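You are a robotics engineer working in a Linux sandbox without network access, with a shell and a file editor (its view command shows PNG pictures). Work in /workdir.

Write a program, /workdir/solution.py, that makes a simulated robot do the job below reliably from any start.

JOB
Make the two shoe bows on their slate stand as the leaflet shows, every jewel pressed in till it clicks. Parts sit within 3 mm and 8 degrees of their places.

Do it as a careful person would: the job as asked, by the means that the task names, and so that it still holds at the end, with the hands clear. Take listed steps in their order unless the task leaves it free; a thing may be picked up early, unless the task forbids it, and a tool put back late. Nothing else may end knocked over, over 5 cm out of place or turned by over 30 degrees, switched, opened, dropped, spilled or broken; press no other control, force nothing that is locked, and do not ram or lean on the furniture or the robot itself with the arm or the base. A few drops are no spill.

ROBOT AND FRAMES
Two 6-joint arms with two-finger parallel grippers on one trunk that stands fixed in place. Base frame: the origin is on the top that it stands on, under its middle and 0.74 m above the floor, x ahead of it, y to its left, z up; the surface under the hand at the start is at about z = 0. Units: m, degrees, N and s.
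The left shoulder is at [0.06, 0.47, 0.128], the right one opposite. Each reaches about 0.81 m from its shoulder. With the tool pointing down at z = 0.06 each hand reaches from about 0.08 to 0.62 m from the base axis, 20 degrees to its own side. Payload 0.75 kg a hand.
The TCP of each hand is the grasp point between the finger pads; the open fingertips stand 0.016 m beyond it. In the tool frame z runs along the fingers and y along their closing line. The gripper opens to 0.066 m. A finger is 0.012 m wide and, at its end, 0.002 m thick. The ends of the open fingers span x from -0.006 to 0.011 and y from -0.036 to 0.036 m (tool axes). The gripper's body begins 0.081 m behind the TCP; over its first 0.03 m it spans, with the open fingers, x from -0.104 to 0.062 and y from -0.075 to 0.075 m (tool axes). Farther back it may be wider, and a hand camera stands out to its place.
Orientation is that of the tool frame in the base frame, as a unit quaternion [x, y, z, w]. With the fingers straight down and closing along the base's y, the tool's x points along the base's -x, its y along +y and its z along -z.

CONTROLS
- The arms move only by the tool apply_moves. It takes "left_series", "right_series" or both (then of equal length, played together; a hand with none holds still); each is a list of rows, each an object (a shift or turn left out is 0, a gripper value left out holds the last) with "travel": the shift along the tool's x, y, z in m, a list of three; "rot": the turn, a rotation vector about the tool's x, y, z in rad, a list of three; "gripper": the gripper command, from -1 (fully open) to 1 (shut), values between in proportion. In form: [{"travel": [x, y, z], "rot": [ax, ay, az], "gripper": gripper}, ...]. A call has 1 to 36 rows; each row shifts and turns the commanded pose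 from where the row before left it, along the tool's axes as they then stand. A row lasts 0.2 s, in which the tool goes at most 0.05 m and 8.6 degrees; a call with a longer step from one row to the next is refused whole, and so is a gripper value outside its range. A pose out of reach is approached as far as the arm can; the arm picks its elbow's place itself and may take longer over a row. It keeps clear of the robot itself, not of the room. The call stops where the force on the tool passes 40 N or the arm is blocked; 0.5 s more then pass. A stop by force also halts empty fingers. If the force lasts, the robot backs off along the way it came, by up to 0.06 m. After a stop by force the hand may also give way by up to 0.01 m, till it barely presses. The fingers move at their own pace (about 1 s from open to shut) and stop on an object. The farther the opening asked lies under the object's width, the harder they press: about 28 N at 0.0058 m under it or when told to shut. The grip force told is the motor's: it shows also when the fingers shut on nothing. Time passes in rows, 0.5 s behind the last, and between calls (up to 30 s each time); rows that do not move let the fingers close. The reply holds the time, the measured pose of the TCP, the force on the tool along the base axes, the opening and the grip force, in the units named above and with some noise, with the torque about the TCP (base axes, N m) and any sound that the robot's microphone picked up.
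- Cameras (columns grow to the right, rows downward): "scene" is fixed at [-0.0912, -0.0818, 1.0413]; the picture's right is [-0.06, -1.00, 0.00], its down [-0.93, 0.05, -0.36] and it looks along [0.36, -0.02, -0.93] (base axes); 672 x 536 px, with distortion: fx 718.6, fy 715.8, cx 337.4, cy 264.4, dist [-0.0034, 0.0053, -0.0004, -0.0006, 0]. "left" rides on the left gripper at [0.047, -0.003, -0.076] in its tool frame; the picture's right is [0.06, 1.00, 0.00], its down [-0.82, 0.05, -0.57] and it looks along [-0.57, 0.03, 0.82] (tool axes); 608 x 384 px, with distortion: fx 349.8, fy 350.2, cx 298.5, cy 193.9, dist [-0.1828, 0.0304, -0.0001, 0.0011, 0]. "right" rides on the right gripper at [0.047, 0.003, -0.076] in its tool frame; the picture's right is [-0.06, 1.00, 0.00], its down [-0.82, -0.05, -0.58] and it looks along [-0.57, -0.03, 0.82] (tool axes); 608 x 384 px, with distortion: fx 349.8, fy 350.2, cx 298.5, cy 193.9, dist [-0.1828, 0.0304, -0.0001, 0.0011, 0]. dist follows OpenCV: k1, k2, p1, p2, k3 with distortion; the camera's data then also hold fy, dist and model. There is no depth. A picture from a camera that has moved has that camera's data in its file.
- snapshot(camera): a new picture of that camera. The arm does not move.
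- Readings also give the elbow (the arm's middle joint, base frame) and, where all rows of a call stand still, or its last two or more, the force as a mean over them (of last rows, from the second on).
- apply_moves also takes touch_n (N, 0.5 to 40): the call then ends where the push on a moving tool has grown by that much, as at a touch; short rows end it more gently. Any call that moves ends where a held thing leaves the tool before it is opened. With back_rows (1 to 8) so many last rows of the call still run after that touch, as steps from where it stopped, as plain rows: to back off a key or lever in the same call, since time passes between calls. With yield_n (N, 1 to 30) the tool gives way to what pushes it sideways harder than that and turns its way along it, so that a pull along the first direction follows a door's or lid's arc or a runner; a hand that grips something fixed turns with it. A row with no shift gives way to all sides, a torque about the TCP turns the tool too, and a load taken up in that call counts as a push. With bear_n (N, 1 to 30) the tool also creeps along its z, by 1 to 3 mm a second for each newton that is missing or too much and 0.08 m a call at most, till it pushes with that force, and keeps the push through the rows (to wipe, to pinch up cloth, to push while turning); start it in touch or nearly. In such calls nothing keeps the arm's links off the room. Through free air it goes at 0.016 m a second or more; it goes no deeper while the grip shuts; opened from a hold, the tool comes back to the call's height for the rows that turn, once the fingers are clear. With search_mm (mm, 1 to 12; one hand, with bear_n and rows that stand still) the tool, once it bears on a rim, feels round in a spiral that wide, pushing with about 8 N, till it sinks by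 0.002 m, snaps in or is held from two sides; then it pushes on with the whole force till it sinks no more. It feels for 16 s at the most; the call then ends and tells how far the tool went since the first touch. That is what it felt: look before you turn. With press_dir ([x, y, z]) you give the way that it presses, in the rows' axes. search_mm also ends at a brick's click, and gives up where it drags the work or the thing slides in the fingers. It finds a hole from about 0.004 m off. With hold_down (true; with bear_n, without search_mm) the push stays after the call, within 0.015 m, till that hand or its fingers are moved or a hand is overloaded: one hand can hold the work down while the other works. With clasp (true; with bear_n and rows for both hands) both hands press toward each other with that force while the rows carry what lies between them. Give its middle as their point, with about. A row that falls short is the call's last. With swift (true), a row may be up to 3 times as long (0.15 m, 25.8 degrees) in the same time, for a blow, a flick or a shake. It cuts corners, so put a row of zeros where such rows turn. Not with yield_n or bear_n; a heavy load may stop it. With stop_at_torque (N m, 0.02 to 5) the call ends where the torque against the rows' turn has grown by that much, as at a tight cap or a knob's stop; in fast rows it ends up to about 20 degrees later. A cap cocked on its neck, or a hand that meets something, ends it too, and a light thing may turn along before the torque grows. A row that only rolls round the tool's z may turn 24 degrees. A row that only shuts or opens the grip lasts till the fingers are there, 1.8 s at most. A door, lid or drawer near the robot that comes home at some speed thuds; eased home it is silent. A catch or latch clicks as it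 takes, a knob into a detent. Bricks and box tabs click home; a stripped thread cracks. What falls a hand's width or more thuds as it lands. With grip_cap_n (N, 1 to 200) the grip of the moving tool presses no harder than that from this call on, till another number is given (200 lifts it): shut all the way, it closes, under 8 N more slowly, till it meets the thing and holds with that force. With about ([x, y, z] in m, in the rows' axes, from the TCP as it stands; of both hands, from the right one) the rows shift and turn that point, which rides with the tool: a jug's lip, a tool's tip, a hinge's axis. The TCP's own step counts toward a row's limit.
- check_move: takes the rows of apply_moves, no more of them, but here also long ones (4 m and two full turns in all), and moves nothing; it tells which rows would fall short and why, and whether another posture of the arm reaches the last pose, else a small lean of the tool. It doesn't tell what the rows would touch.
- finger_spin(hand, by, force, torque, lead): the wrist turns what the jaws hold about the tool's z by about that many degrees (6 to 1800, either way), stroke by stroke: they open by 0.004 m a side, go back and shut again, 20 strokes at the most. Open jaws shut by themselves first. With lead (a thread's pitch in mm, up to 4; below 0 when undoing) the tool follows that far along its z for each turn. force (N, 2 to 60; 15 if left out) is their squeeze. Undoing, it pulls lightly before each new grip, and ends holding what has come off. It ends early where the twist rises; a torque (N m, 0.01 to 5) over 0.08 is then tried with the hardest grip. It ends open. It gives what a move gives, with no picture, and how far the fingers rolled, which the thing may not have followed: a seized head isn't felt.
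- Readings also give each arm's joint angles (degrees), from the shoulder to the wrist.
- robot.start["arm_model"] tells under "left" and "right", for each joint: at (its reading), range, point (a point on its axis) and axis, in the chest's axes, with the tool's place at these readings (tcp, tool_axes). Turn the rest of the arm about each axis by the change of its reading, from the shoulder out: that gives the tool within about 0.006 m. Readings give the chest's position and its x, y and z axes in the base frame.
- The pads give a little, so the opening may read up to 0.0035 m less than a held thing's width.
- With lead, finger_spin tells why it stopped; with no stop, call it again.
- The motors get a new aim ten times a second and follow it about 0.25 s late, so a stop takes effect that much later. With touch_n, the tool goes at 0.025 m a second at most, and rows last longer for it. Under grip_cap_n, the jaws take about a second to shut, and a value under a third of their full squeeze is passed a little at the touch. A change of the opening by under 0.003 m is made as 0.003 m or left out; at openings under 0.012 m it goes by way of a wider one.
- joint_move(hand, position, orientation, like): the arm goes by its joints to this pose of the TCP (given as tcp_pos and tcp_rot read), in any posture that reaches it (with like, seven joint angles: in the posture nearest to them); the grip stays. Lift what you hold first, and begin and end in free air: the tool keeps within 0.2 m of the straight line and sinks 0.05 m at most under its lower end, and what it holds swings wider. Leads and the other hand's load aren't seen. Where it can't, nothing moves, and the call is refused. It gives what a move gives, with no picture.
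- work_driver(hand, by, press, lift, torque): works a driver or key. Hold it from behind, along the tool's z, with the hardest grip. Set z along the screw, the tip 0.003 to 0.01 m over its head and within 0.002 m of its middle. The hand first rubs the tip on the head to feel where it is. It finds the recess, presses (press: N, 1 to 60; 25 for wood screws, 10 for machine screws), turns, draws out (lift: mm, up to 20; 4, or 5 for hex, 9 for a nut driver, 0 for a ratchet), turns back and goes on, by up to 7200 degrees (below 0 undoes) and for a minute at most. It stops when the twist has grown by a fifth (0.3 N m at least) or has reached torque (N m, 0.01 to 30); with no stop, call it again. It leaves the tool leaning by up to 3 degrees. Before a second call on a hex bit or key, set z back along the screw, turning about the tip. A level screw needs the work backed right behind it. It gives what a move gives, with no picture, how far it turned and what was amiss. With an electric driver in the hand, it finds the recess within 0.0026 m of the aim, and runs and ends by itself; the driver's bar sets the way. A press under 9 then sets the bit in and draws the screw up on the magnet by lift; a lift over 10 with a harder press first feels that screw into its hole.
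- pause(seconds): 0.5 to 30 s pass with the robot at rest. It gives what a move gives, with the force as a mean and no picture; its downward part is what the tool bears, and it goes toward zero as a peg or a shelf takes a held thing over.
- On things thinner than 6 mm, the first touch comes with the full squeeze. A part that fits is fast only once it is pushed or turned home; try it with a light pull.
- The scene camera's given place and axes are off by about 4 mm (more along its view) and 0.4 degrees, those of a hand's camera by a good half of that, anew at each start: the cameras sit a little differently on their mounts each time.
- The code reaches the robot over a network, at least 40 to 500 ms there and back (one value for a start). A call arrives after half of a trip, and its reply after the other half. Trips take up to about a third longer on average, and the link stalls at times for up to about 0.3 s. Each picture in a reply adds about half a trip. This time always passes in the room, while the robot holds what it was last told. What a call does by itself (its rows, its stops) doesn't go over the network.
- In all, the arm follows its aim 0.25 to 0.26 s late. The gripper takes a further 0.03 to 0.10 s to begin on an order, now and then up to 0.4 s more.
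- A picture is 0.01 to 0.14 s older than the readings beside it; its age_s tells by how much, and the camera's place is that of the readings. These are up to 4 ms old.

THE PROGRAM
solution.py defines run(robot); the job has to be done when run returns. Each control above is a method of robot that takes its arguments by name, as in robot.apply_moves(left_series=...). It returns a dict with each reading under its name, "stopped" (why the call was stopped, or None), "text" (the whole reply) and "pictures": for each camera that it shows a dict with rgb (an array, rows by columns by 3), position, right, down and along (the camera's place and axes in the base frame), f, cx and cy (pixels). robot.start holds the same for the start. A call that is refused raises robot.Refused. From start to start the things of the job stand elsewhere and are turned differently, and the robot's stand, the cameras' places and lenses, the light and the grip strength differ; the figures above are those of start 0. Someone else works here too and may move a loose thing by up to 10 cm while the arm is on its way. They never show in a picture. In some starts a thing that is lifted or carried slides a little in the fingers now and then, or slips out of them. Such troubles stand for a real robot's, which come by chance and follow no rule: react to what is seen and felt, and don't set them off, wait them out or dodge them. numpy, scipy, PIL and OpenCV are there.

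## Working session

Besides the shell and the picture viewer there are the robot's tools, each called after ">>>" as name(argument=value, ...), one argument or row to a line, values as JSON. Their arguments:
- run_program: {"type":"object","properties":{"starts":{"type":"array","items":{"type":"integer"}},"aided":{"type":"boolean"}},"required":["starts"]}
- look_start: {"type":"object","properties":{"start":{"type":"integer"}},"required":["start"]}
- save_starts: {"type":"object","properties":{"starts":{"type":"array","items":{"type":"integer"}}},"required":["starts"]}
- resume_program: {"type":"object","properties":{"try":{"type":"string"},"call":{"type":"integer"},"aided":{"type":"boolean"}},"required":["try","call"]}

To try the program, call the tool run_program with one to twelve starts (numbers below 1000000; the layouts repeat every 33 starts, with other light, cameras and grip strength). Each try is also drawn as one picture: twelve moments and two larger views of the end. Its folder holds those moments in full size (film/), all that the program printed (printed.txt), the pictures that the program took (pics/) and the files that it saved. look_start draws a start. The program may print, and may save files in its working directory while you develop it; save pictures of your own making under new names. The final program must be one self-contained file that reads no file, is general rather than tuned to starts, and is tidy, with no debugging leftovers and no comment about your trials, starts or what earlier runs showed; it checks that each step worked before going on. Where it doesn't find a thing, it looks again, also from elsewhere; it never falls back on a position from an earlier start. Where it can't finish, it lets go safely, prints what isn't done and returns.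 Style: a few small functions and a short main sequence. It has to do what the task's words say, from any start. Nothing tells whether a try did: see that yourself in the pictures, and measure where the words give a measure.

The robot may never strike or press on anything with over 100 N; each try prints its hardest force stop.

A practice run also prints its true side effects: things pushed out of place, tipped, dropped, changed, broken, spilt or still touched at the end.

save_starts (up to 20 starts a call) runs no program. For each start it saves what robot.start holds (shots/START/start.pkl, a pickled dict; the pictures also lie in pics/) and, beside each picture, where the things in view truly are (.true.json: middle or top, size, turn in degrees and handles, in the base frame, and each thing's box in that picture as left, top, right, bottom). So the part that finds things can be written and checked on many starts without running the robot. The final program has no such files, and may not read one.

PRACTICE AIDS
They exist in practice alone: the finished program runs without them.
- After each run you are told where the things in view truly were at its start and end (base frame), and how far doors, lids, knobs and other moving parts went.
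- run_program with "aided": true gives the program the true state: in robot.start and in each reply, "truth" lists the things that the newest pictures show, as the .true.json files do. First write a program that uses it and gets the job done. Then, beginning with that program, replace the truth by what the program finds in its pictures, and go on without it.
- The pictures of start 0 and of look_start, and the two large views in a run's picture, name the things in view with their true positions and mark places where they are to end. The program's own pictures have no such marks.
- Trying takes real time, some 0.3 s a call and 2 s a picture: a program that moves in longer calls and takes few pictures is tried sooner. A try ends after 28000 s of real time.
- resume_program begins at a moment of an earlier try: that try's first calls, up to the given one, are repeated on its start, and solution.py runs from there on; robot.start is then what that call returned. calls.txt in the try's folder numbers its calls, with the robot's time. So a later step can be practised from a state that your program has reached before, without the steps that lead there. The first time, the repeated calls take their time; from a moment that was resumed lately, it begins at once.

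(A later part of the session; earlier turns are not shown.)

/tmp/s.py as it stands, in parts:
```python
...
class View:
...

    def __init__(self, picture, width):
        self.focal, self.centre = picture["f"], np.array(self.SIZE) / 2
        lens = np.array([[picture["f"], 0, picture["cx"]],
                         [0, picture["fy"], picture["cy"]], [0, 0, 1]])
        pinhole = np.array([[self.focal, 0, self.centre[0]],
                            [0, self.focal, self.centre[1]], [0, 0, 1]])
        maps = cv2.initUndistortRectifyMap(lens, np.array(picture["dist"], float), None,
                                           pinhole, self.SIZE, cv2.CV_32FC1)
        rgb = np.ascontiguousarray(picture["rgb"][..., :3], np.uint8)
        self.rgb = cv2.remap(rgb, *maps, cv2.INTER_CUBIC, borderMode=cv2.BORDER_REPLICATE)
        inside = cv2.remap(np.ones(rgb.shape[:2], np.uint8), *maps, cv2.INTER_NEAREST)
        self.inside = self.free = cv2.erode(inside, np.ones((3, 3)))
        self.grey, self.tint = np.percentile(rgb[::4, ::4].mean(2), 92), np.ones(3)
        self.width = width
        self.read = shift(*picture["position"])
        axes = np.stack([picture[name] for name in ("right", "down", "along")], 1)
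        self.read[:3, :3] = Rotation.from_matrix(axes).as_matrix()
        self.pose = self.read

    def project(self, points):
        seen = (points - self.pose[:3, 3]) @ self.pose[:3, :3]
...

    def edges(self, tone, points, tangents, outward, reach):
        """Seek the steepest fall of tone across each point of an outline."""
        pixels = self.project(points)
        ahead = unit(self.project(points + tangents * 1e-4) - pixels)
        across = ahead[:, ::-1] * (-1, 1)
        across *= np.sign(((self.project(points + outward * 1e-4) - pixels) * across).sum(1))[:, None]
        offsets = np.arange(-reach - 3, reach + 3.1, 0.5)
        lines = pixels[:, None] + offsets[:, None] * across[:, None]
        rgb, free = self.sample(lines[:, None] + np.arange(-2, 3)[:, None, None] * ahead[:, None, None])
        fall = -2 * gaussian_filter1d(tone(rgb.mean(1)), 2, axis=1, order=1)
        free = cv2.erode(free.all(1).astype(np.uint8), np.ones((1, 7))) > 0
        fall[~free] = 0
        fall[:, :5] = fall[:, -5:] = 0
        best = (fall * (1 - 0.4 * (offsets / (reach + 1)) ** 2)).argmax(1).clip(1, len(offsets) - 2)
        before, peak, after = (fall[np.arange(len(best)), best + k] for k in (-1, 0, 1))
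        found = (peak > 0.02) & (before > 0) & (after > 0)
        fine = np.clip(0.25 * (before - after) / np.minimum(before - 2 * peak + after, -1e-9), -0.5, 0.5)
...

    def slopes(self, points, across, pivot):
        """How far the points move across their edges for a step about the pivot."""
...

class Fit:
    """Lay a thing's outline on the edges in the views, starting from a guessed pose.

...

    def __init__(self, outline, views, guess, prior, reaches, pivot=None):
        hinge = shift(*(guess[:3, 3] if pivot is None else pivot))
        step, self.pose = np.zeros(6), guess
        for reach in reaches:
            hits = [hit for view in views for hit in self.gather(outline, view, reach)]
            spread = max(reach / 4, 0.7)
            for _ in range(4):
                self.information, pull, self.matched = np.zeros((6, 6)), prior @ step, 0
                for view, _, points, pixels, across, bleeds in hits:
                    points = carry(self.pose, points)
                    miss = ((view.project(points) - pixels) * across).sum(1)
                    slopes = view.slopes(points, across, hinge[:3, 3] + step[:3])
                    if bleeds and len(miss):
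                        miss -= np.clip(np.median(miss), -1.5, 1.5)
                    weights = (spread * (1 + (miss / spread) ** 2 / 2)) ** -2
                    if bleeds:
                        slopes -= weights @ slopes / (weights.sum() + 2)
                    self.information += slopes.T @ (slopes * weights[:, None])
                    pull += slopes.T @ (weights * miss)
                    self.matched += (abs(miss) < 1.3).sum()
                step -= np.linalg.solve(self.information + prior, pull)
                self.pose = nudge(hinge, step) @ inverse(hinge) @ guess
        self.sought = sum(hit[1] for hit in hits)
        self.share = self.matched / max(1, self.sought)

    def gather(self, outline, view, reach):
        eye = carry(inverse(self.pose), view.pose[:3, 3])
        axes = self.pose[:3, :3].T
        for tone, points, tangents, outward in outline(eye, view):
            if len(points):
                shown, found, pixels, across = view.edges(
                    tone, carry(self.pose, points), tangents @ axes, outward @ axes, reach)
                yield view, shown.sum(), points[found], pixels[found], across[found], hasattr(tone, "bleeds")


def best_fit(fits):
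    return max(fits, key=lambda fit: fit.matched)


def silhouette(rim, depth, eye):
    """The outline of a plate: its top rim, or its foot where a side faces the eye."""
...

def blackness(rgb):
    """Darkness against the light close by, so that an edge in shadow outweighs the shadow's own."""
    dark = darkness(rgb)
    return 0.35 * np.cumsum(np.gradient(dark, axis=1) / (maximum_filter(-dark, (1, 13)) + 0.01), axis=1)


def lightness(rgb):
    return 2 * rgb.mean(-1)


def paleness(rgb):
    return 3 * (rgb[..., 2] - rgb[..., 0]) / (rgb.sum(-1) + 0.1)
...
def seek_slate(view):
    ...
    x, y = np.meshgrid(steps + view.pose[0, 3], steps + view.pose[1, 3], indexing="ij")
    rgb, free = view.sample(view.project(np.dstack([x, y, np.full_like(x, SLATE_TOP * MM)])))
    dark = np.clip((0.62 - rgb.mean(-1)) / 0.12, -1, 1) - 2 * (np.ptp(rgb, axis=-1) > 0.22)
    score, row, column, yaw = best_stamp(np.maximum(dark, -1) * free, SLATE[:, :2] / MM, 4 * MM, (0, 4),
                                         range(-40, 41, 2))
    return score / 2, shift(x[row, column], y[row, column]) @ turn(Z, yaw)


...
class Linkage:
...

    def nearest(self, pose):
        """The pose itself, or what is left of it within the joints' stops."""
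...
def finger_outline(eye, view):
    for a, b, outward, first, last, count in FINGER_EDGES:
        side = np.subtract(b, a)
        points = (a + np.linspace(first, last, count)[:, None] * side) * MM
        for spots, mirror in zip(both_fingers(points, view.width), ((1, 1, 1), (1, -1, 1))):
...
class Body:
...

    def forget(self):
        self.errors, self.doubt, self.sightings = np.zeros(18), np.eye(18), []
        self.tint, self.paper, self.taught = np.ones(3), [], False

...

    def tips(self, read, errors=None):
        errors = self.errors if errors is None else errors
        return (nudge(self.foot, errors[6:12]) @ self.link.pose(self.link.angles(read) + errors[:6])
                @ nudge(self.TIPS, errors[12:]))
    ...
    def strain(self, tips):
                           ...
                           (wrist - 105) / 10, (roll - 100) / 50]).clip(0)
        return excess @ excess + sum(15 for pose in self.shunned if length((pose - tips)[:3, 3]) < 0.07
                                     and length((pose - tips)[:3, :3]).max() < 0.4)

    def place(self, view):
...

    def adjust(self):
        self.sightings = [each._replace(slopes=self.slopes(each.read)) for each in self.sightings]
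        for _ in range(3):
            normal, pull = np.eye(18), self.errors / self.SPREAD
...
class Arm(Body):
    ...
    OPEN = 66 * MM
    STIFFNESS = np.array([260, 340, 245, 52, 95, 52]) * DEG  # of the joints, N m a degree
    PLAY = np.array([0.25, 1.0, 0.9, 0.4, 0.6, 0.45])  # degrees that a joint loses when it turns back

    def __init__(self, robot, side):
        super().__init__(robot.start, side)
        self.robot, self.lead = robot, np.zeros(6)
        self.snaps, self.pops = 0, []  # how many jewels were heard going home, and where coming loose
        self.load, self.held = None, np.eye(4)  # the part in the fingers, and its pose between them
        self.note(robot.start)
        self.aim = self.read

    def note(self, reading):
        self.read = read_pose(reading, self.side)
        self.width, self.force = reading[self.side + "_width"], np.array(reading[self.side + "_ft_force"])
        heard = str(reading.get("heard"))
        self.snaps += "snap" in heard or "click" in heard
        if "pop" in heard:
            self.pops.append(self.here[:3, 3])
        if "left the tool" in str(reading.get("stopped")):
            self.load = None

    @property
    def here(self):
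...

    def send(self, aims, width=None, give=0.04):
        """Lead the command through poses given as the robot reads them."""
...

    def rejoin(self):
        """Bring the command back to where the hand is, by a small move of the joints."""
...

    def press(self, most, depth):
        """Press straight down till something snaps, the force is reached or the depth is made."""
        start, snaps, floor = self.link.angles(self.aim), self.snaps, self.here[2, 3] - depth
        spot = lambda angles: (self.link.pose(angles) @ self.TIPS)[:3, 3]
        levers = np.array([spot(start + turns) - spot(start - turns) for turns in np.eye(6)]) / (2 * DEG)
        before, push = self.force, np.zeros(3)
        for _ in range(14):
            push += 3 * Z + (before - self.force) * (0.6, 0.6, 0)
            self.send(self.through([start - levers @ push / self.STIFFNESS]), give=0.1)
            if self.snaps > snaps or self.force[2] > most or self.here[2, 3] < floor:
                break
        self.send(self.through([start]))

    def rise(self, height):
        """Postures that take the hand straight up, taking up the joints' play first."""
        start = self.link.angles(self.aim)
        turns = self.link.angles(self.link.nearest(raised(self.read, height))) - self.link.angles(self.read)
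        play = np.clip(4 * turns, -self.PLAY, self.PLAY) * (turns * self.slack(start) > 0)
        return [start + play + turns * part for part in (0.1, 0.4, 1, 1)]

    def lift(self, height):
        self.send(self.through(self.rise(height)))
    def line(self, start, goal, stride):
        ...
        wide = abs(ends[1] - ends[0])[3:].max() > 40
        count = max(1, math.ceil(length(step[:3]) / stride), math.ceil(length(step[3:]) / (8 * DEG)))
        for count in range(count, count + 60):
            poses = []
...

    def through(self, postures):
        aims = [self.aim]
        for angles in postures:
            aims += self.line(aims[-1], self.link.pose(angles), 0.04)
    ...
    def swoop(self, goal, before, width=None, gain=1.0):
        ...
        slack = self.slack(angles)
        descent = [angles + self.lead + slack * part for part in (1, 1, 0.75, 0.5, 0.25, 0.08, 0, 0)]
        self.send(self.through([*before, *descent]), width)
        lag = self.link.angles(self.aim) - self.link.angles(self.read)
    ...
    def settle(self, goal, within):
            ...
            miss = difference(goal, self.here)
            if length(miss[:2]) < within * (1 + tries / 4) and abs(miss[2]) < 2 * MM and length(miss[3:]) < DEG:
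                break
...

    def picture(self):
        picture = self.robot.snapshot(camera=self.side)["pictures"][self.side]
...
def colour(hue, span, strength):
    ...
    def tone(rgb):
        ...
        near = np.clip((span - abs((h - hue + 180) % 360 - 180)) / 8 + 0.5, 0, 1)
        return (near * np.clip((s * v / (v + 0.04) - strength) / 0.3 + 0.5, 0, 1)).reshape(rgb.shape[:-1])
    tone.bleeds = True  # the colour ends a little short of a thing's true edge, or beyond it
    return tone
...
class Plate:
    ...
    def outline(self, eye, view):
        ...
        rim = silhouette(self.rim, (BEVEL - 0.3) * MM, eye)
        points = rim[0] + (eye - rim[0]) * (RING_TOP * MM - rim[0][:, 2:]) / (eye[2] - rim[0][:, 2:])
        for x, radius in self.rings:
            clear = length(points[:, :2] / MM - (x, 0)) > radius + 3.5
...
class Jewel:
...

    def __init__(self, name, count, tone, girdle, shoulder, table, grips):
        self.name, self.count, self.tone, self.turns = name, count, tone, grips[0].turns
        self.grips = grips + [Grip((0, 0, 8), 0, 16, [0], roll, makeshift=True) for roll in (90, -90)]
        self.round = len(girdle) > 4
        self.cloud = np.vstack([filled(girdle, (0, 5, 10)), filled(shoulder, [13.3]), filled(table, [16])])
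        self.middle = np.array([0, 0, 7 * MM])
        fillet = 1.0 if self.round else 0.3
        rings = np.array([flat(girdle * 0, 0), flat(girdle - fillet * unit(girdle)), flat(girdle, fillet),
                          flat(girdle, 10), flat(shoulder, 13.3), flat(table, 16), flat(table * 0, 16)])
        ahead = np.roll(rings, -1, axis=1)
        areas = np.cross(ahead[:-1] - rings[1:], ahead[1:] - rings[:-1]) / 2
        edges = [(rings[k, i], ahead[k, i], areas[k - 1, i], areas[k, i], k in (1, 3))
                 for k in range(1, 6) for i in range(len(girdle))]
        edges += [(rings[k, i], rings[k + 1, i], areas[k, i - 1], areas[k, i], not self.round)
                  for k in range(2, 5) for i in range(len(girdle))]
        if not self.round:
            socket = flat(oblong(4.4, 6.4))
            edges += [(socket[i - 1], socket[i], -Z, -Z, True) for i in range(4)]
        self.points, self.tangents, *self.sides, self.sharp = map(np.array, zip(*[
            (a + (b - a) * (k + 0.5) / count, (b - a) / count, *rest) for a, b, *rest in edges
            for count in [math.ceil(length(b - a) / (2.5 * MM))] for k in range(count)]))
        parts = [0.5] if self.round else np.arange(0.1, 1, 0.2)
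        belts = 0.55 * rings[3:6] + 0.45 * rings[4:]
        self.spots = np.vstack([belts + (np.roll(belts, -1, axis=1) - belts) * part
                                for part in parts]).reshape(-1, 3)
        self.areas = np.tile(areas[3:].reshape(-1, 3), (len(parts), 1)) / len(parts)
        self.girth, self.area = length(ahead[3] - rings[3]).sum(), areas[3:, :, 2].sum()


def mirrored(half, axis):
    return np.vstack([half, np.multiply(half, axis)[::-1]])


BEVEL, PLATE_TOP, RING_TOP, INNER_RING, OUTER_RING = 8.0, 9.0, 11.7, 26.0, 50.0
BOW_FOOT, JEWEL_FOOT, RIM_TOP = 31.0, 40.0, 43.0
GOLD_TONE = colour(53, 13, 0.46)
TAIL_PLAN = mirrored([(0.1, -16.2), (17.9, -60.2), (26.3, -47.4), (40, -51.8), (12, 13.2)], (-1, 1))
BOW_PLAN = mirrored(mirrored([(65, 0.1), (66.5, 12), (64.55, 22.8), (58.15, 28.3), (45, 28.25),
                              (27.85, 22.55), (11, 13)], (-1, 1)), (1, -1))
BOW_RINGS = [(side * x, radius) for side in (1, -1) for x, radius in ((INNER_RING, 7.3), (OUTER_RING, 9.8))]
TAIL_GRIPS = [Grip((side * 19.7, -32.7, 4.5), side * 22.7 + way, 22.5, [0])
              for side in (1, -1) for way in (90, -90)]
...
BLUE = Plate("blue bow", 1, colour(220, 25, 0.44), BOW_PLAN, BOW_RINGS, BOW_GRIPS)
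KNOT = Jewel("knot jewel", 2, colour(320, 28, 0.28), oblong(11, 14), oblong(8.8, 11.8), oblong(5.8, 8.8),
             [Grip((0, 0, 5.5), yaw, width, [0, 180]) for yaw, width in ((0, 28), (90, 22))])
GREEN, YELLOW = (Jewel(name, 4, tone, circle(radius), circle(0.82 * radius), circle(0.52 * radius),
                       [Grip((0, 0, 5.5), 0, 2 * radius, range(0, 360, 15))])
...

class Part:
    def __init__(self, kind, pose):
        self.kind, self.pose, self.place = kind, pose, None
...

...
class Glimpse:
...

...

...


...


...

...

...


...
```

```bash
cd /workdir; python3 - <<'E'
from ed import *
# ---- b_view
between('b_view','    def __init__(self, picture, width):','    def project(','''    def __init__(self, picture, width):
        self.focal, self.centre = picture["f"], np.array(self.SIZE) / 2
        lens = np.array([[picture["f"], 0, picture["cx"]],
                         [0, picture["fy"], picture["cy"]], [0, 0, 1]])
        pinhole = np.array([[self.focal, 0, self.centre[0]],
                            [0, self.focal, self.centre[1]], [0, 0, 1]])
        maps = cv2.initUndistortRectifyMap(lens, np.array(picture["dist"], float), None,
                                           pinhole, self.SIZE, cv2.CV_32FC1)
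        rgb = np.ascontiguousarray(picture["rgb"][..., :3], np.uint8)
        self.rgb = cv2.remap(rgb, *maps, cv2.INTER_CUBIC, borderMode=cv2.BORDER_REPLICATE)
        inside = cv2.remap(np.ones(rgb.shape[:2], np.uint8), *maps, cv2.INTER_NEAREST)
        self.inside = self.free = cv2.erode(inside, np.ones((3, 3)))
        self.grey, self.tint = np.percentile(rgb[::4, ::4].mean(2), 92), np.ones(3)
        axes = np.stack([picture[name] for name in ("right", "down", "along")], 1)
        self.read = shift(*picture["position"])  # the camera's pose as the robot reads it
        self.read[:3, :3] = Rotation.from_matrix(axes).as_matrix()
        self.pose, self.tips, self.width = self.read, None, width

''')
between('b_view','    def edges(self','    def slopes(','''    def edges(self, tone, points, tangents, outward, reach):
        """Seek the steepest fall of tone across each point of an outline."""
        pixels = self.project(points)
        ahead = unit(self.project(points + tangents * 1e-4) - pixels)
        across, out = ahead[:, ::-1] * (-1, 1), self.project(points + outward * 1e-4) - pixels
        across *= np.sign((out * across).sum(1))[:, None]
        offsets = np.arange(-reach - 3, reach + 3.1, 0.5)
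        lines = pixels[:, None] + offsets[:, None] * across[:, None]
        strips = lines[:, None] + np.arange(-2, 3)[:, None, None] * ahead[:, None, None]
        rgb, free = self.sample(strips)
        free = cv2.erode(free.all(1).astype(np.uint8), np.ones((1, 7))) > 0
        fall = -2 * gaussian_filter1d(tone(rgb.mean(1)), 2, axis=1, order=1)
        found, offset = steepest(np.where(free, fall, 0), offsets, reach)
        return free[:, len(offsets) // 2], found, pixels + offset[:, None] * across, across

''')
sub('b_view','''class Fit:
''','''def steepest(fall, offsets, reach):
    """Whether each row has a peak, and at which offset; near ones are preferred."""
    fall[:, :5] = fall[:, -5:] = 0
    best = (fall * (1 - 0.4 * (offsets / (reach + 1)) ** 2)).argmax(1).clip(1, len(offsets) - 2)
    before, peak, after = (fall[np.arange(len(best)), best + k] for k in (-1, 0, 1))
    fine = 0.25 * (before - after) / np.minimum(before - 2 * peak + after, -1e-9)
    return (peak > 0.02) & (before > 0) & (after > 0), offsets[best] + fine.clip(-0.5, 0.5)


Hits = namedtuple("Hits", "view sought points pixels across bleeds")


class Fit:
''')
between('b_view','    def __init__(self, outline, views','def best_fit','''    def __init__(self, outline, views, guess, prior, reaches, pivot=None):
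        hinge = shift(*(guess[:3, 3] if pivot is None else pivot))
        step, self.pose = np.zeros(6), guess
        for reach in reaches:
            edges = [hits for view in views for hits in self.gather(outline, view, reach)]
            for _ in range(4):
                self.information, pull, self.matched = np.zeros((6, 6)), prior @ step, 0
                for hits in edges:
                    pull += self.weigh(hits, hinge[:3, 3] + step[:3], max(reach / 4, 0.7))
                step -= np.linalg.solve(self.information + prior, pull)
                self.pose = nudge(hinge, step) @ inverse(hinge) @ guess
        self.sought = sum(hits.sought for hits in edges)
        self.share = self.matched / max(1, self.sought)

    def gather(self, outline, view, reach):
        """The edges that a view shows within reach of the outline."""
        eye = carry(inverse(self.pose), view.pose[:3, 3])
        axes = self.pose[:3, :3].T
        for tone, points, tangents, outward in outline(eye, view):
            if len(points):
                shown, found, pixels, across = view.edges(
                    tone, carry(self.pose, points), tangents @ axes, outward @ axes, reach)
                yield Hits(view, shown.sum(), points[found], pixels[found], across[found],
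                           hasattr(tone, "bleeds"))

    def weigh(self, hits, pivot, spread):
        """Count these edges in, and give their pull on the pose."""
        points = carry(self.pose, hits.points)
        miss = ((hits.view.project(points) - hits.pixels) * hits.across).sum(1)
        slopes = hits.view.slopes(points, hits.across, pivot)
        if hits.bleeds and len(miss):
            miss -= np.clip(np.median(miss), -1.5, 1.5)
        weights = (spread * (1 + (miss / spread) ** 2 / 2)) ** -2
        if hits.bleeds:
            slopes -= weights @ slopes / (weights.sum() + 2)
        self.information += slopes.T @ (slopes * weights[:, None])
        self.matched += (abs(miss) < 1.3).sum()
        return slopes.T @ (weights * miss)


''')
between('b_view','def blackness','def paleness','''def blackness(rgb):
    """Darkness against the light close by, so that an edge in shadow outweighs the shadow's own."""
    dark = darkness(rgb)
    light = maximum_filter(-dark, (1, 13)) + 0.01
    return 0.35 * np.cumsum(np.gradient(dark, axis=1) / light, axis=1)


''')
# ---- c_stage
between('c_stage','    rgb, free = view.sample(view.project(np.dstack',None,'''    rgb, free = view.sample(view.project(np.dstack([x, y, np.full_like(x, SLATE_TOP * MM)])))
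    dark = np.clip((0.62 - rgb.mean(-1)) / 0.12, -1, 1) - 2 * (np.ptp(rgb, axis=-1) > 0.22)
    score, row, column, yaw = best_stamp(np.maximum(dark, -1) * free, SLATE[:, :2] / MM,
                                         4 * MM, (0, 4), range(-40, 41, 2))
    return score / 2, shift(x[row, column], y[row, column]) @ turn(Z, yaw)
''')
# ---- d_arm
sub('d_arm','''        return excess @ excess + sum(15 for pose in self.shunned if length((pose - tips)[:3, 3]) < 0.07
                                     and length((pose - tips)[:3, :3]).max() < 0.4)
''','''        gaps = (pose - tips for pose in self.shunned)
        return excess @ excess + 15 * sum(
            length(gap[:3, 3]) < 0.07 and length(gap[:3, :3]).max() < 0.4 for gap in gaps)
''')
sub('d_arm','''    for a, b, outward, first, last, count in FINGER_EDGES:
        side = np.subtract(b, a)
        points = (a + np.linspace(first, last, count)[:, None] * side) * MM''','''    for a, b, outward, begin, end, count in FINGER_EDGES:
        side = np.subtract(b, a)
        points = (a + np.linspace(begin, end, count)[:, None] * side) * MM''')
sub('d_arm','''    def forget(self):
''','''    def forget(self):
        """Go back to knowing nothing of the errors."""
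''')
sub('d_arm','''    def tips(self, read, errors=None):
''','''    def tips(self, read, errors=None):
        """Where the fingertips stand when the robot reads the tool at a pose."""
''')
sub('d_arm','''    def adjust(self):
''','''    def adjust(self):
        """Find the errors that best explain the sightings."""
''')
# ---- e_motion
between('e_motion','    STIFFNESS =','    @property','''    STIFFNESS = np.array([260, 340, 245, 52, 95, 52]) * DEG  # of the joints, N m a degree
    PLAY = np.array([0.25, 1.0, 0.9, 0.4, 0.6, 0.45])  # degrees lost when a joint turns back

    def __init__(self, robot, side):
        super().__init__(robot.start, side)
        self.robot, self.lead = robot, np.zeros(6)  # lead: by how much the joints trail their aim
        self.snaps, self.pops = 0, []  # how many jewels were heard going home, and where one popped
        self.load, self.held = None, np.eye(4)  # the part in the fingers, and its pose between them
        self.note(robot.start)
        self.aim = self.read

    def note(self, reading):
        self.read, self.width = read_pose(reading, self.side), reading[self.side + "_width"]
        self.force = np.array(reading[self.side + "_ft_force"])
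        heard = str(reading.get("heard"))
        self.snaps += "snap" in heard or "click" in heard
        if "pop" in heard:
            self.pops.append(self.here[:3, 3])
        if "left the tool" in str(reading.get("stopped")):
            self.load = None

''')
between('e_motion','    def send(self','    def rejoin','''    def row(self, aim, width):
        """The row that takes the command on to a pose."""
        step = difference(inverse(self.aim) @ aim, np.eye(4))
        row = {"travel": step[:3].round(4).tolist(), "rot": step[3:].round(3).tolist()}
        if width is not None:
            row["gripper"] = float(np.clip(1 - 2 * width / self.OPEN, -1, 1))
        self.aim = self.aim @ nudge(np.eye(4), row["travel"] + row["rot"])
        return row

    def send(self, aims, width=None, give=0.04):
        """Lead the command through poses given as the robot reads them."""
        for start in range(0, len(aims), 36):
            rows = [self.row(aim, width) for aim in aims[start:start + 36]]
            try:
                reading = self.robot.apply_moves(**{self.side + "_series": rows})
            except self.robot.Refused as refusal:
                self.rejoin()
                raise Trouble(f"a move was refused: {refusal}") from refusal
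            self.note(reading)
            if reading["stopped"]:
                self.aim = self.read
                raise Trouble(f"the {self.side} arm {reading['stopped']}")
            lag = difference(self.aim, self.read)
            behind = length(lag[:3]) > give or length(lag[3:]) > 8 * DEG
            if behind or "out of reach" in reading["text"]:
                self.shunned.append(self.tips(self.aim))
                self.rejoin()
                raise Trouble(f"the {self.side} arm fell short")

''')
between('e_motion','    def press(self','    def lift(','''    def press(self, most, depth):
        """Press straight down till something snaps, the force is reached or the depth is made."""
        start, snaps, floor = self.link.angles(self.aim), self.snaps, self.here[2, 3] - depth
        levers, before, push = self.link.levers(start, self.TIPS), self.force, np.zeros(3)
        for _ in range(14):
            push += 3 * Z + (before - self.force) * (0.6, 0.6, 0)
            self.send(self.through([start - levers @ push / self.STIFFNESS]), give=0.1)
            if self.snaps > snaps or self.force[2] > most or self.here[2, 3] < floor:
                break
        self.send(self.through([start]))

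    def rise(self, height):
        """Postures that take the hand straight up, taking up the joints' play first."""
        start, top = self.link.angles(self.aim), self.link.nearest(raised(self.read, height))
        turns = self.link.angles(top) - self.link.angles(self.read)
        play = np.clip(4 * turns, -self.PLAY, self.PLAY) * (turns * self.slack(start) > 0)
        return [start + play + turns * part for part in (0.1, 0.4, 1, 1)]

''')
sub('d_arm','''    def nearest(self, pose):''','''    def levers(self, angles, tool):
        """How far a point on the tool moves for a turn of each joint, in metres a radian."""
        return np.array([((self.pose(angles + turns) - self.pose(angles - turns)) @ tool)[:3, 3]
                         for turns in np.eye(6)]) / (2 * DEG)

    def nearest(self, pose):''')
sub('e_motion','''        count = max(1, math.ceil(length(step[:3]) / stride), math.ceil(length(step[3:]) / (8 * DEG)))
        for count in range(count, count + 60):''','''        least = math.ceil(max(1, length(step[:3]) / stride, length(step[3:]) / (8 * DEG)))
        for count in range(least, least + 60):''')
sub('e_motion','''    def through(self, postures):
''','''    def through(self, postures):
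        """The poses that lead the command through these sets of joint angles."""
''')
sub('e_motion','''        descent = [angles + self.lead + slack * part for part in (1, 1, 0.75, 0.5, 0.25, 0.08, 0, 0)]
''','''        descent = angles + self.lead + np.outer((1, 1, 0.75, 0.5, 0.25, 0.08, 0, 0), slack)
''')
between('e_motion','            if length(miss[:2]) < within * (1','    def picture','''            near = length(miss[:2]) < within * (1 + tries / 4) and abs(miss[2]) < 2 * MM
            if near and length(miss[3:]) < DEG:
                break
            way_up = self.rise(np.clip(miss[2] + 24 * MM, 6 * MM, 30 * MM))
            self.swoop(goal, way_up, gain=1 if length(miss[:3]) > 3 * MM else 0.6)

''')
# ---- f_kinds
sub('f_kinds','''        return (near * np.clip((s * v / (v + 0.04) - strength) / 0.3 + 0.5, 0, 1)).reshape(rgb.shape[:-1])
''','''        strong = np.clip((s * v / (v + 0.04) - strength) / 0.3 + 0.5, 0, 1)
        return (near * strong).reshape(rgb.shape[:-1])
''')
sub('f_kinds','''        points = rim[0] + (eye - rim[0]) * (RING_TOP * MM - rim[0][:, 2:]) / (eye[2] - rim[0][:, 2:])
''','''        rays = eye - rim[0]
        points = rim[0] + rays * (RING_TOP * MM - rim[0][:, 2:]) / rays[:, 2:]
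''')
between('f_kinds','    def __init__(self, name, count, tone, girdle','def mirrored','''    def __init__(self, name, count, tone, girdle, shoulder, table, grips):
        self.name, self.count, self.tone, self.turns = name, count, tone, grips[0].turns
        self.grips = grips + [Grip((0, 0, 8), 0, 16, [0], roll, True) for roll in (90, -90)]
        self.round, self.middle = len(girdle) > 4, 7 * MM * Z
        self.cloud = np.vstack([filled(girdle, (0, 5, 10)), filled(shoulder, [13.3]),
                                filled(table, [16])])
        fillet = 1.0 if self.round else 0.3
        profile = [(girdle * 0, 0), (girdle - fillet * unit(girdle), 0), (girdle, fillet),
                   (girdle, 10), (shoulder, 13.3), (table, 16), (table * 0, 16)]
        rings = np.array([flat(*ring) for ring in profile])
        ahead = np.roll(rings, -1, axis=1)
        facets = np.cross(ahead[:-1] - rings[1:], ahead[1:] - rings[:-1]) / 2
        self.mark_edges(rings, ahead, facets)
        self.mark_crown(rings[3:], facets[3:])

    def mark_edges(self, rings, ahead, facets):
        """Points on all edges, the facets on both sides of each, and whether it is a sharp one."""
        corners = range(rings.shape[1])
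        edges = [(rings[k, i], ahead[k, i], facets[k - 1, i], facets[k, i], k in (1, 3))
                 for k in range(1, 6) for i in corners]
        edges += [(rings[k, i], rings[k + 1, i], facets[k, i - 1], facets[k, i], not self.round)
                  for k in range(2, 5) for i in corners]
        if not self.round:
            socket = flat(oblong(4.4, 6.4))
            edges += [(socket[i - 1], socket[i], -Z, -Z, True) for i in range(4)]
        self.points, self.tangents, *self.sides, self.sharp = map(np.array, zip(*[
            (a + (b - a) * (k + 0.5) / count, (b - a) / count, *rest) for a, b, *rest in edges
            for count in [math.ceil(length(b - a) / (2.5 * MM))] for k in range(count)]))
        self.girth = length(ahead[3] - rings[3]).sum()

    def mark_crown(self, rings, facets):
        """Spots all over the crown, and the area that each stands for."""
        parts = [0.5] if self.round else np.arange(0.1, 1, 0.2)
        belts = 0.55 * rings[:-1] + 0.45 * rings[1:]
        self.spots = np.vstack([belts + (np.roll(belts, -1, axis=1) - belts) * part
                                for part in parts]).reshape(-1, 3)
        self.areas = np.tile(facets.reshape(-1, 3), (len(parts), 1)) / len(parts)
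        self.area = facets[..., 2].sum()


''')
sub('f_kinds','''BOW_RINGS = [(side * x, radius) for side in (1, -1) for x, radius in ((INNER_RING, 7.3), (OUTER_RING, 9.8))]
''','''BOW_RINGS = [(INNER_RING, 7.3), (OUTER_RING, 9.8), (-INNER_RING, 7.3), (-OUTER_RING, 9.8)]
''')
sub('f_kinds','''KNOT = Jewel("knot jewel", 2, colour(320, 28, 0.28), oblong(11, 14), oblong(8.8, 11.8), oblong(5.8, 8.8),
             [Grip''','''KNOT = Jewel("knot jewel", 2, colour(320, 28, 0.28),
             oblong(11, 14), oblong(8.8, 11.8), oblong(5.8, 8.8),
             [Grip''')
between('f_kinds','GREEN, YELLOW = (','KINDS =','''GREEN = round_jewel("green jewel", colour(140, 40, 0.35), 7)
YELLOW = round_jewel("yellow jewel", GOLD_TONE, 9.5)
''')
sub('f_kinds','''def mirrored(''','''def round_jewel(name, tone, radius):
    return Jewel(name, 4, tone, circle(radius), circle(0.82 * radius), circle(0.52 * radius),
                 [Grip((0, 0, 5.5), 0, 2 * radius, range(0, 360, 15))])


def mirrored(''')
sub('f_kinds','''class Part:
    def __init__''','''class Part:
    """A part as last seen, and its place once it sits there."""

    def __init__''')
sub('f_kinds','''  # of a bow on its post: how far off its hole's middle the post stands''','''  # how far off the middle of a bow's hole its post stands''')
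# ---- g_jewels
sub('g_jewels','''"""A cut-out of a view round a spot, as maps of its edges' directions and of a crown's colour."""''','''"""A cut-out of a view round a spot, as maps of its edges and of a crown's colour."""''')
sub('g_jewels','''    scores = sum((glimpse.score(kind, pose, shifts) / len(glimpses) for glimpse in glimpses), np.zeros(len(shifts)))
''','''    """The best score and pose among shifts of a pose that do not go far through the floor."""
    scores = np.zeros(len(shifts))
    for glimpse in glimpses:
        scores += glimpse.score(kind, pose, shifts) / len(glimpses)
''')
sub('g_jewels','''            score, pose = max((best_shift(kind, glimpses, pose, shifts, floor) for pose in turned), key=first)
''','''            score, pose = max((best_shift(kind, glimpses, each, shifts, floor) for each in turned),
                              key=first)
''')
sub('g_jewels','''    found = sorted(found, key=first)[-12 if tipped else -2:]
    return max((polish(kind, fine, pose, axes, tipped, min(floors)) for _, pose in found), key=first)
''','''    poses = [pose for _, pose in sorted(found, key=first)[-12 if tipped else -2:]]
    return max((polish(kind, fine, pose, axes, tipped, min(floors)) for pose in poses), key=first)
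''')
# ---- h_ground
between('h_ground','        shoulders = [carry','        self.height, self.grown','''        shoulders = [carry(arm.foot, arm.link.shoulder) for arm in arms]
        columns = [(spot, *size) for size in ((0.102, 0.02), (0.08, 0.2)) for spot in shoulders]
        for spot, radius, top in columns + [(arms[0].foot[:3, 3], 0.075, 1)]:
            self.height[np.hypot(x - spot[0], y - spot[1]) < radius] = top
''')
sub('h_ground','''        return min(self.above(fingers, margin), self.above(carry(tips, PALM), max(margin, 4)) - 4 * MM)
''','''        return min(self.above(fingers, margin),
                   self.above(carry(tips, PALM), max(margin, 4)) - 4 * MM)
''')
# ---- i_find
sub('i_find','''"""The views laid flat this far over the stage and blended, without the leaflet and the robot."""''','''"""The views laid flat this far over the stage and blended, without leaflet and robot."""''')
sub('i_find','''        x, y = np.meshgrid(np.arange(-0.28, 0.34, self.CELL), np.arange(-0.52, 0.52, self.CELL), indexing="ij")
''','''        x, y = np.meshgrid(np.arange(-0.28, 0.34, self.CELL), np.arange(-0.52, 0.52, self.CELL),
                           indexing="ij")
''')
sub('i_find','''    def blend(self, tone, hidden):
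''','''    def blend(self, tone, hidden):
        """A map of a tone, with some parts left out."""
''')
sub('i_find','''    return np.minimum(length(np.dstack([band / 90 - median_filter(band, (1, 31)) / 90 for band in bands])), 0.3)
''','''    odd = np.dstack([band / 90 - median_filter(band, (1, 31)) / 90 for band in bands])
    return np.minimum(length(odd), 0.3)
''')
sub('i_find','''        return view.sample(view.project(spot + flat(circle(8, 8))))[1].mean() ** 2 * ray[2] / (ray @ ray)
''','''        _, free = view.sample(view.project(spot + flat(circle(8, 8))))
        return free.mean() ** 2 * ray[2] / (ray @ ray)
''')
sub('i_find','''        fits.append(Fit(kind.outline, views, pose, trust(5, 6), (9, 6, 4, 3), carry(pose, kind.middle)))
''','''        middle = carry(pose, kind.middle)
        fits.append(Fit(kind.outline, views, pose, trust(5, 6), (9, 6, 4, 3), middle))
''')
between('i_find','        dark = np.clip((0.6','        return np.clip(1 - due','''        dark = np.clip((0.6 - rgb.max(-1)) / 0.15, 0, 1)
        dark *= np.clip((0.2 - np.ptp(rgb, axis=-1)) / 0.1, 0, 1)
        tones = [1 - KNOT.tone(rgb), RED.tone(rgb) + BLUE.tone(rgb), TAIL.tone(rgb) + dark, dark]
        due = np.select([plan.floor > height for height in (0.044, 0.036, 0.027, 0.015)], tones, 1)
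''')
# ---- j_cell
between('j_cell','    def missing(','    def part_at','''    def missing(self, sort=object):
        """The kinds of which not all parts are known."""
        known = [part.kind for part in self.parts]
        return [kind for kind in KINDS if isinstance(kind, sort) and known.count(kind) < kind.count]

''')
sub('j_cell','''    def goal(self, place):
''','''    def goal(self, place):
        """The pose of a part that sits in a place."""
''')
between('j_cell','        ground = self.ground()\n        choices','            pose = arm.vantage','''        ground = self.ground()
        choices = sorted(product(range(-180, 180, 15), range(-30, 51, 10), (1, 0.75, 1.3)),
                         key=lambda c: abs(c[0]) / 2 + abs(c[1] - pitch) + 50 * abs(c[2] - 1))
        for swing, lean, scale in choices:
''')
sub('j_cell','''            yield from self.look(arm, (x, y * arm.sign, 0.02), distance, (yaw + swing) * arm.sign, pitch)
''','''            target = x, y * arm.sign, 0.02
            yield from self.look(arm, target, distance, (yaw + swing) * arm.sign, pitch)
''')
sub('j_cell','''"""Views of the whole table by both arms and, after trouble, of its fringe and of that spot."""''','''"""Views of the whole table and, after trouble, of its fringe and of that spot."""''')
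sub('j_cell','''        return [view for yaw, pitch in CLOSE_UPS for view in self.look(arm, spot, distance, yaw * arm.sign, pitch)]
''','''        return [view for yaw, pitch in CLOSE_UPS
                for view in self.look(arm, spot, distance, yaw * arm.sign, pitch)]
''')
between('j_cell','    def take_stock(','    def likely_jewels','''    def take_stock(self, views):
        """Find all parts that are not in their places yet."""
        self.parts = [part for part in self.parts if part.place]
        stage = self.ground()
        plan = Plan(views, stage, 10 * MM)
        self.find_plates(plan)
        suspects = self.find_upright(views, plan)
        if self.missing():
            plan = Plan(views, stage, 2 * MM)
            spots = strange_spots(plan, self.parts) + odd_spots(plan, self.parts)
            self.find_tipped(views, suspects + [spot + 5 * MM * Z for spot in spots])

    def find_plates(self, plan):
        for kind in self.missing(Plate):
            while kind in self.missing():
                if not (part := find_plate(kind, plan, self.parts, self.ground())):
                    break
                self.parts.append(part)

    def find_upright(self, views, plan):
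        """Find the jewels that stand crown up, and give the other spots that have their colours."""
        suspects = []
        for kind in self.missing(Jewel):
            for spot in plan.peaks(plan.blend(kind.tone, self.parts), 0.25)[:kind.count + 2]:
                if kind in self.missing() and self.vacant(spot):
                    score, part = self.jewel_near([kind], views, spot, False)
                    if score > 0.8 and spot[2] < 0.025:
                        self.parts.append(part)
                    else:
                        suspects.append(spot)
        return suspects

    def vacant(self, spot):
        """Whether neither a known part nor a bare peg, which shines like a jewel, is at a spot."""
        pegs = carry(self.slate, np.mean(PEGS, axis=1))
        parts = [part for part in self.parts if isinstance(part.kind, Jewel) or not part.place]
        return (length(pegs - spot).min() > 10 * MM
                and all(part.gap(spot) > 5 * MM for part in parts))

''')
sub('j_cell','''"""What may be missing jewels near the spots: plain cases at once, then the rest, best first."""''','''"""What may be missing jewels near the spots: plain cases at once, then the best others."""''')
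sub('j_cell','''                score, part = self.jewel_near(self.missing(Jewel), self.close_ups(seen.middle), seen.middle, True)
''','''                close_ups = self.close_ups(seen.middle)
                score, part = self.jewel_near(self.missing(Jewel), close_ups, seen.middle, True)
''')
# ---- k_plan
between('k_plan','        for spin, grip, pitch, lean in self.choices','    def choices','''        for choice in self.choices(kind, style):
            self.rate(arms, kind, ground, style, *choice)
        self.leave, self.slack = self.cost, np.zeros(self.cost.shape, int)

    def rate(self, arms, kind, ground, style, spin, grip, pitch, lean):
        """Enter the cost of a grip, from the greatest depth on that leaves the hand room."""
        turned = self.pose @ turn(Z, spin)
        strains = np.array([arm.strain(turned @ grip_pose(kind, grip, pitch, 0)) for arm in arms])
        if strains.min() == math.inf:
            return
        widths = np.minimum(kind.grips[grip].width + np.array([0, style.spare]), Arm.OPEN)
        for depth in range(len(DEPTHS)):
            tips = turned @ grip_pose(kind, grip, pitch, depth)
            if all(ground.room(tips, width, style.margin) > style.clearance for width in widths):
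                crowded = ground.room(tips, widths[1], 3) < 0
                cost = (strains[:, None] + (2 * lean / style.lean) ** 2 + (tips[2, 1] / 0.15) ** 2
                        + 2 * crowded + (DEPTHS[0] - DEPTHS[depth:]) / (3 * MM))
                entry = np.s_[:, grip, pitch, depth:]
                self.spin[entry][cost < self.cost[entry]] = spin
                self.cost[entry] = np.minimum(cost, self.cost[entry])
                return

''')
sub('k_plan','''    def choices(self, kind, style):
''','''    def choices(self, kind, style):
        """The grips that come from above, with the fingers closing about level."""
''')
between('k_plan','    spots = []\n    for x in','def resting_poses','''    trunk, spots = arms[0].foot[:3, 3], []
    for x, y in product((0.14, 0.11, -0.16, -0.125), sorted(np.arange(-0.3, 0.31, 0.02), key=abs)):
        spot = np.array([x, trunk[1] + y, 0])
        heights = ground.heights(spot + disc, 1)
        if (np.ptp(heights) < MM and length(spot - trunk) > 0.17
                and all(length(spot[:2] - other[:2]) > 0.1 for other in spots)):
            spots.append(spot + Z * heights.max())
    return sorted(spots, key=lambda spot: abs(spot[1] - trunk[1]))[:5]


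''')
sub('k_plan','''def resting_poses(kind, lean, spots):
''','''def resting_poses(kind, lean, spots):
    """Poses in which a part rests on these spots, upright or leaning over so far."""
''')
between('k_plan','    jewel = isinstance(kind, Jewel)\n    ends',None,'''    def total(end):
        return (start.cost + end.leave).min() + end.onward

    jewel = isinstance(kind, Jewel)
    ends, spots = [final], clear_spots(arms, kind, ground)
    best = [] if jewel and tilt(start.pose) > 1 else [final]
    layers = [(0, 20), (90, 10), (180, 10)] if jewel else [(0, 0), (0, 0)]
    for layer, (lean, slack) in enumerate(layers, 1):
        if best and total(best[0]) < REGRIP * layer + 3:
            break
        onward = np.min([end.leave + end.onward for end in ends], axis=0)
        for pose in resting_poses(kind, lean, spots):
            end = Stance(arms, kind, pose, ground, EASY._replace(makeshift=style.makeshift))
            end.onward = REGRIP + (end.cost + onward).min()
            end.allow(slack)
            ends.append(end)
            best = [min(best + [end], key=total)]
    return best[0] if best and total(best[0]) < math.inf else None


def move_between(arms, kind, start, end, style, final):
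    """The cheapest move from one stance of a part to another."""
    entry = np.unravel_index((start.cost + end.leave).argmin(), start.cost.shape)
    arm, grip, pitch, depth = entry
    release = arm, grip, (pitch + end.slack[entry]) % len(PITCHES), depth
    hold, width = grip_pose(kind, grip, pitch, depth), kind.grips[grip].width
    tips = end.pose @ turn(Z, end.spin[release]) @ grip_pose(kind, *release[1:])
    return Move(arms[arm], start.spin[entry], tips @ inverse(hold), hold, width,
                min(width + style.spare, Arm.OPEN), final)


def next_move(cell, part, goal):
    """The first move on a part's way to a goal, with the roomiest grip that leads there."""
    kind, arms, ground = part.kind, cell.arms, cell.ground(without=part)
    final = Stance(arms, kind, goal, ground,
                   EASY._replace(lean=22 if isinstance(kind, Jewel) else 26, clearance=2.3 * MM))
    for style in STYLES:
        start = Stance(arms, kind, part.pose, ground, style)
        end = start.cost.min() < math.inf and cheapest_end(arms, kind, start, final, ground, style)
        if end:
            return move_between(arms, kind, start, end, style, end is final)
    raise Trouble(f"no way is seen to bring the {kind.name} to its place")
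''')
sub('k_plan','''REGRIP = 7
''','''REGRIP = 7  # the cost of setting a part down and taking it anew
''')
# ---- l_work
sub('l_work','''"""Bring a plate's pose up to date with a view, and say whether it showed where it was thought."""''','''"""Bring a plate's pose up to date with a view, and say whether it shows there."""''')
sub('l_work','''        shown = follow_plate(part, view, trust((3, 0.7, 1.5), (1, 5, 2), view.tips), view.tips[:3, 3])
''','''        prior = trust((3, 0.7, 1.5), (1, 5, 2), view.tips)
        shown = follow_plate(part, view, prior, view.tips[:3, 3])
''')
sub('l_work','''    points, tangents = along(flat(oblong(4, 6), POST_TOP - 1 - BOW_FOOT), MM)
    outline = lambda eye, view: [(bow.kind.tone, points, tangents, np.cross(Z, tangents))]
    shown = follow_bow(cell, bow, view, points.mean(0))
    fit = Fit(outline, [view], bow.pose, trust((1.5, 1.5, 0.01), (0.01, 0.01, 3)), (8, 5, 3))
''','''    points, tangents = along(flat(oblong(4, 6), POST_TOP - 1 - BOW_FOOT), MM)
    shown = follow_bow(cell, bow, view, points.mean(0))
    fit = Fit(lambda *_: [(bow.kind.tone, points, tangents, np.cross(Z, tangents))], [view],
              bow.pose, trust((1.5, 1.5, 0.01), (0.01, 0.01, 3)), (8, 5, 3))
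''')
between('l_work','    poses = [hand(*spot, heading','    cell.use(arm)\n    approach(cell, arm, raised(tips, 30','''    poses = [hand(*spot, heading(cell.slate[:, 0]) + yaw, pitch)
             for yaw in (90, -90) for pitch in (0, 10, -10, 20, -20)]
    arm, tips = min(product(cell.arms, poses),
                    key=lambda way: way[0].strain(way[1]) + (5 * way[1][2, 0]) ** 2)
''')
between('l_work','def pick(cell','def set_down','''def sight_part(cell, arm, part, grip):
    """Bring the open hand over a loose part, and measure it from there."""
    tips = part.pose @ grip
    height = np.clip(0.012 - cell.ground().room(tips, Arm.OPEN, 3), 0.025, 0.05)
    approach(cell, arm, raised(tips, height), Arm.OPEN)
    if not still_there(part, cell.bare(arm.picture(), part.middle, MM)):
        raise Trouble(f"the {part.kind.name} is no longer where it was seen")


def pick(cell, part, move):
    """Take a part, check the grip by its width, and lift it."""
    arm, part.pose = move.arm, part.pose @ turn(Z, move.start)
    cell.use(arm)
    sight_part(cell, arm, part, move.grip)
    arm.grip(move.opening)
    tips = raised(part.pose @ move.grip, SAG)
    clear = np.clip(-cell.ground(without=part).room(tips, move.opening, 3), 14 * MM, 35 * MM)
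    lower(arm, tips, clear, MM)
    arm.grip(0)
    if not -3.5 * MM < arm.width - move.width < (4.5 if isinstance(part.kind, Plate) else 1.5) * MM:
        let_go(arm, move.opening)
        raise Trouble(f"the fingers did not close squarely on the {part.kind.name}")
    slip = difference(inverse(part.pose @ move.grip) @ arm.here, np.eye(4)) * (1, 0, 1, 0, 1, 0)
    arm.load, arm.held = part, inverse(move.grip @ nudge(np.eye(4), slip))
    arm.lift(clear + 8 * MM)


''')
sub('l_work','''        score, found = find_jewel([part.kind], [cell.bare(view, spot) for view in cell.close_ups(spot)],
                                  spot, ground, True)
''','''        views = [cell.bare(view, spot) for view in cell.close_ups(spot)]
        score, found = find_jewel([part.kind], views, spot, ground, True)
''')
sub('l_work','''    part = arm.load
    stand = shift(z=place.entry + 4 * MM) @ turn(Z, heading((inverse(cell.goal(place)) @ move.end)[:, 0]))
''','''    part, spin = arm.load, heading((inverse(cell.goal(place)) @ move.end)[:, 0])
    stand = shift(z=place.entry + 4 * MM) @ turn(Z, spin)
''')
sub('l_work','''def plate_sits(cell, arm, part, place):
''','''def plate_sits(cell, arm, part, place):
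    """Whether a tail or bow lies level in its place, with the post through a bow's hole."""
''')
# ---- m_job
sub('m_job','''        raise Trouble(f"a {next(place for place in step if not cell.part_at(place)).kind.name} is not to be seen")
''','''        raise Trouble(f"not to be seen: {lacking(cell, step)}")
''')
sub('m_job','''def next_pair(''','''def lacking(cell, places):
    return ", ".join(place.kind.name for place in places if not cell.part_at(place))


def next_pair(''')
sub('m_job','''    side = cell.active.sign
    return min(pairs, key=lambda pair: (pair[0].middle[2] < SLATE_TOP * MM, tilt(pair[0].pose) > 25,
                                        -side * pair[0].middle[1]))
''','''    return min(pairs, key=lambda pair: (pair[0].middle[2] < SLATE_TOP * MM, tilt(pair[0].pose) > 25,
                                        -cell.active.sign * pair[0].middle[1]))
''')
sub('m_job','''def assemble(cell, steps):
''','''def assemble(cell, steps):
    """Fill all open places, step by step."""
''')
sub('m_job','''    for spot, yaw in product(clear_spots(cell.arms, part.kind, cell.ground(without=part)), (0, 45, -45, 90, -90)):
''','''    spots = clear_spots(cell.arms, part.kind, cell.ground(without=part))
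    for spot, yaw in product(spots, (0, 45, -45, 90, -90)):
''')
sub('m_job','''        if follow_slate(cell, view, bow.place.spot) and follow_bow(cell, bow, view, bow.kind.middle):
''','''        if (follow_slate(cell, view, bow.place.spot)
                and follow_bow(cell, bow, view, bow.kind.middle)):
''')
sub('m_job','''    outer = [part.place for part in cell.parts if part.kind is YELLOW and part.place.carrier is bow.place]
''','''    outer = [part.place for part in cell.parts
             if part.kind is YELLOW and part.place.carrier is bow.place]
''')
sub('m_job','''    tips = arm.here
    tips[:3, 3] = carry(bow.pose @ turn(Z, -angle - math.copysign(0.6, angle)), place.offset + 8 * MM * Z)
''','''    tips, square = arm.here, bow.pose @ turn(Z, -angle - math.copysign(0.6, angle))
    tips[:3, 3] = carry(square, place.offset + 8 * MM * Z)
''')
sub('m_job','''def square_up(cell, bow):
''','''def square_up(cell, bow):
    """Look at a finished bow, and straighten it if it stands askew."""
''')
sub('z_main','''        left = [place.kind.name for step in steps for place in step if not cell.part_at(place)]
        print(f"Not done: {', '.join(left) or 'setting the bows square'}.")
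''','''        print(f"Not done: {lacking(cell, chain(*steps)) or 'setting the bows square'}.")
''')
E
./build.sh /tmp/s.py; python3 lint.py /tmp/s.py 1; python3 t_same.py /tmp/s.py runs/024_start65 runs/024_start57 runs/024_start27 & python3 t_same.py /tmp/s.py runs/024_start64 runs/024_start54 runs/024_start62; wait
```

```text
unused []
unused args slate_outline ['view']
unused args finger_outline ['eye']
unused args outline ['view']
unused args way ['self']
2019 lines; 0 over 100
runs/024_start65 same 448 448 | Both bows stand on the slate, and every jewel has 
runs/024_start64 same 560 560 | Both bows stand on the slate, and every jewel has 
runs/024_start57 same 585 585 | Both bows stand on the slate, and every jewel has 
runs/024_start54 same 506 506 | Both bows stand on the slate, and every jewel has 
runs/024_start27 same 507 507 | Both bows stand on the slate, and every jewel has 
runs/024_start62 same 571 571 | Both bows stand on the slate, and every jewel has 
```

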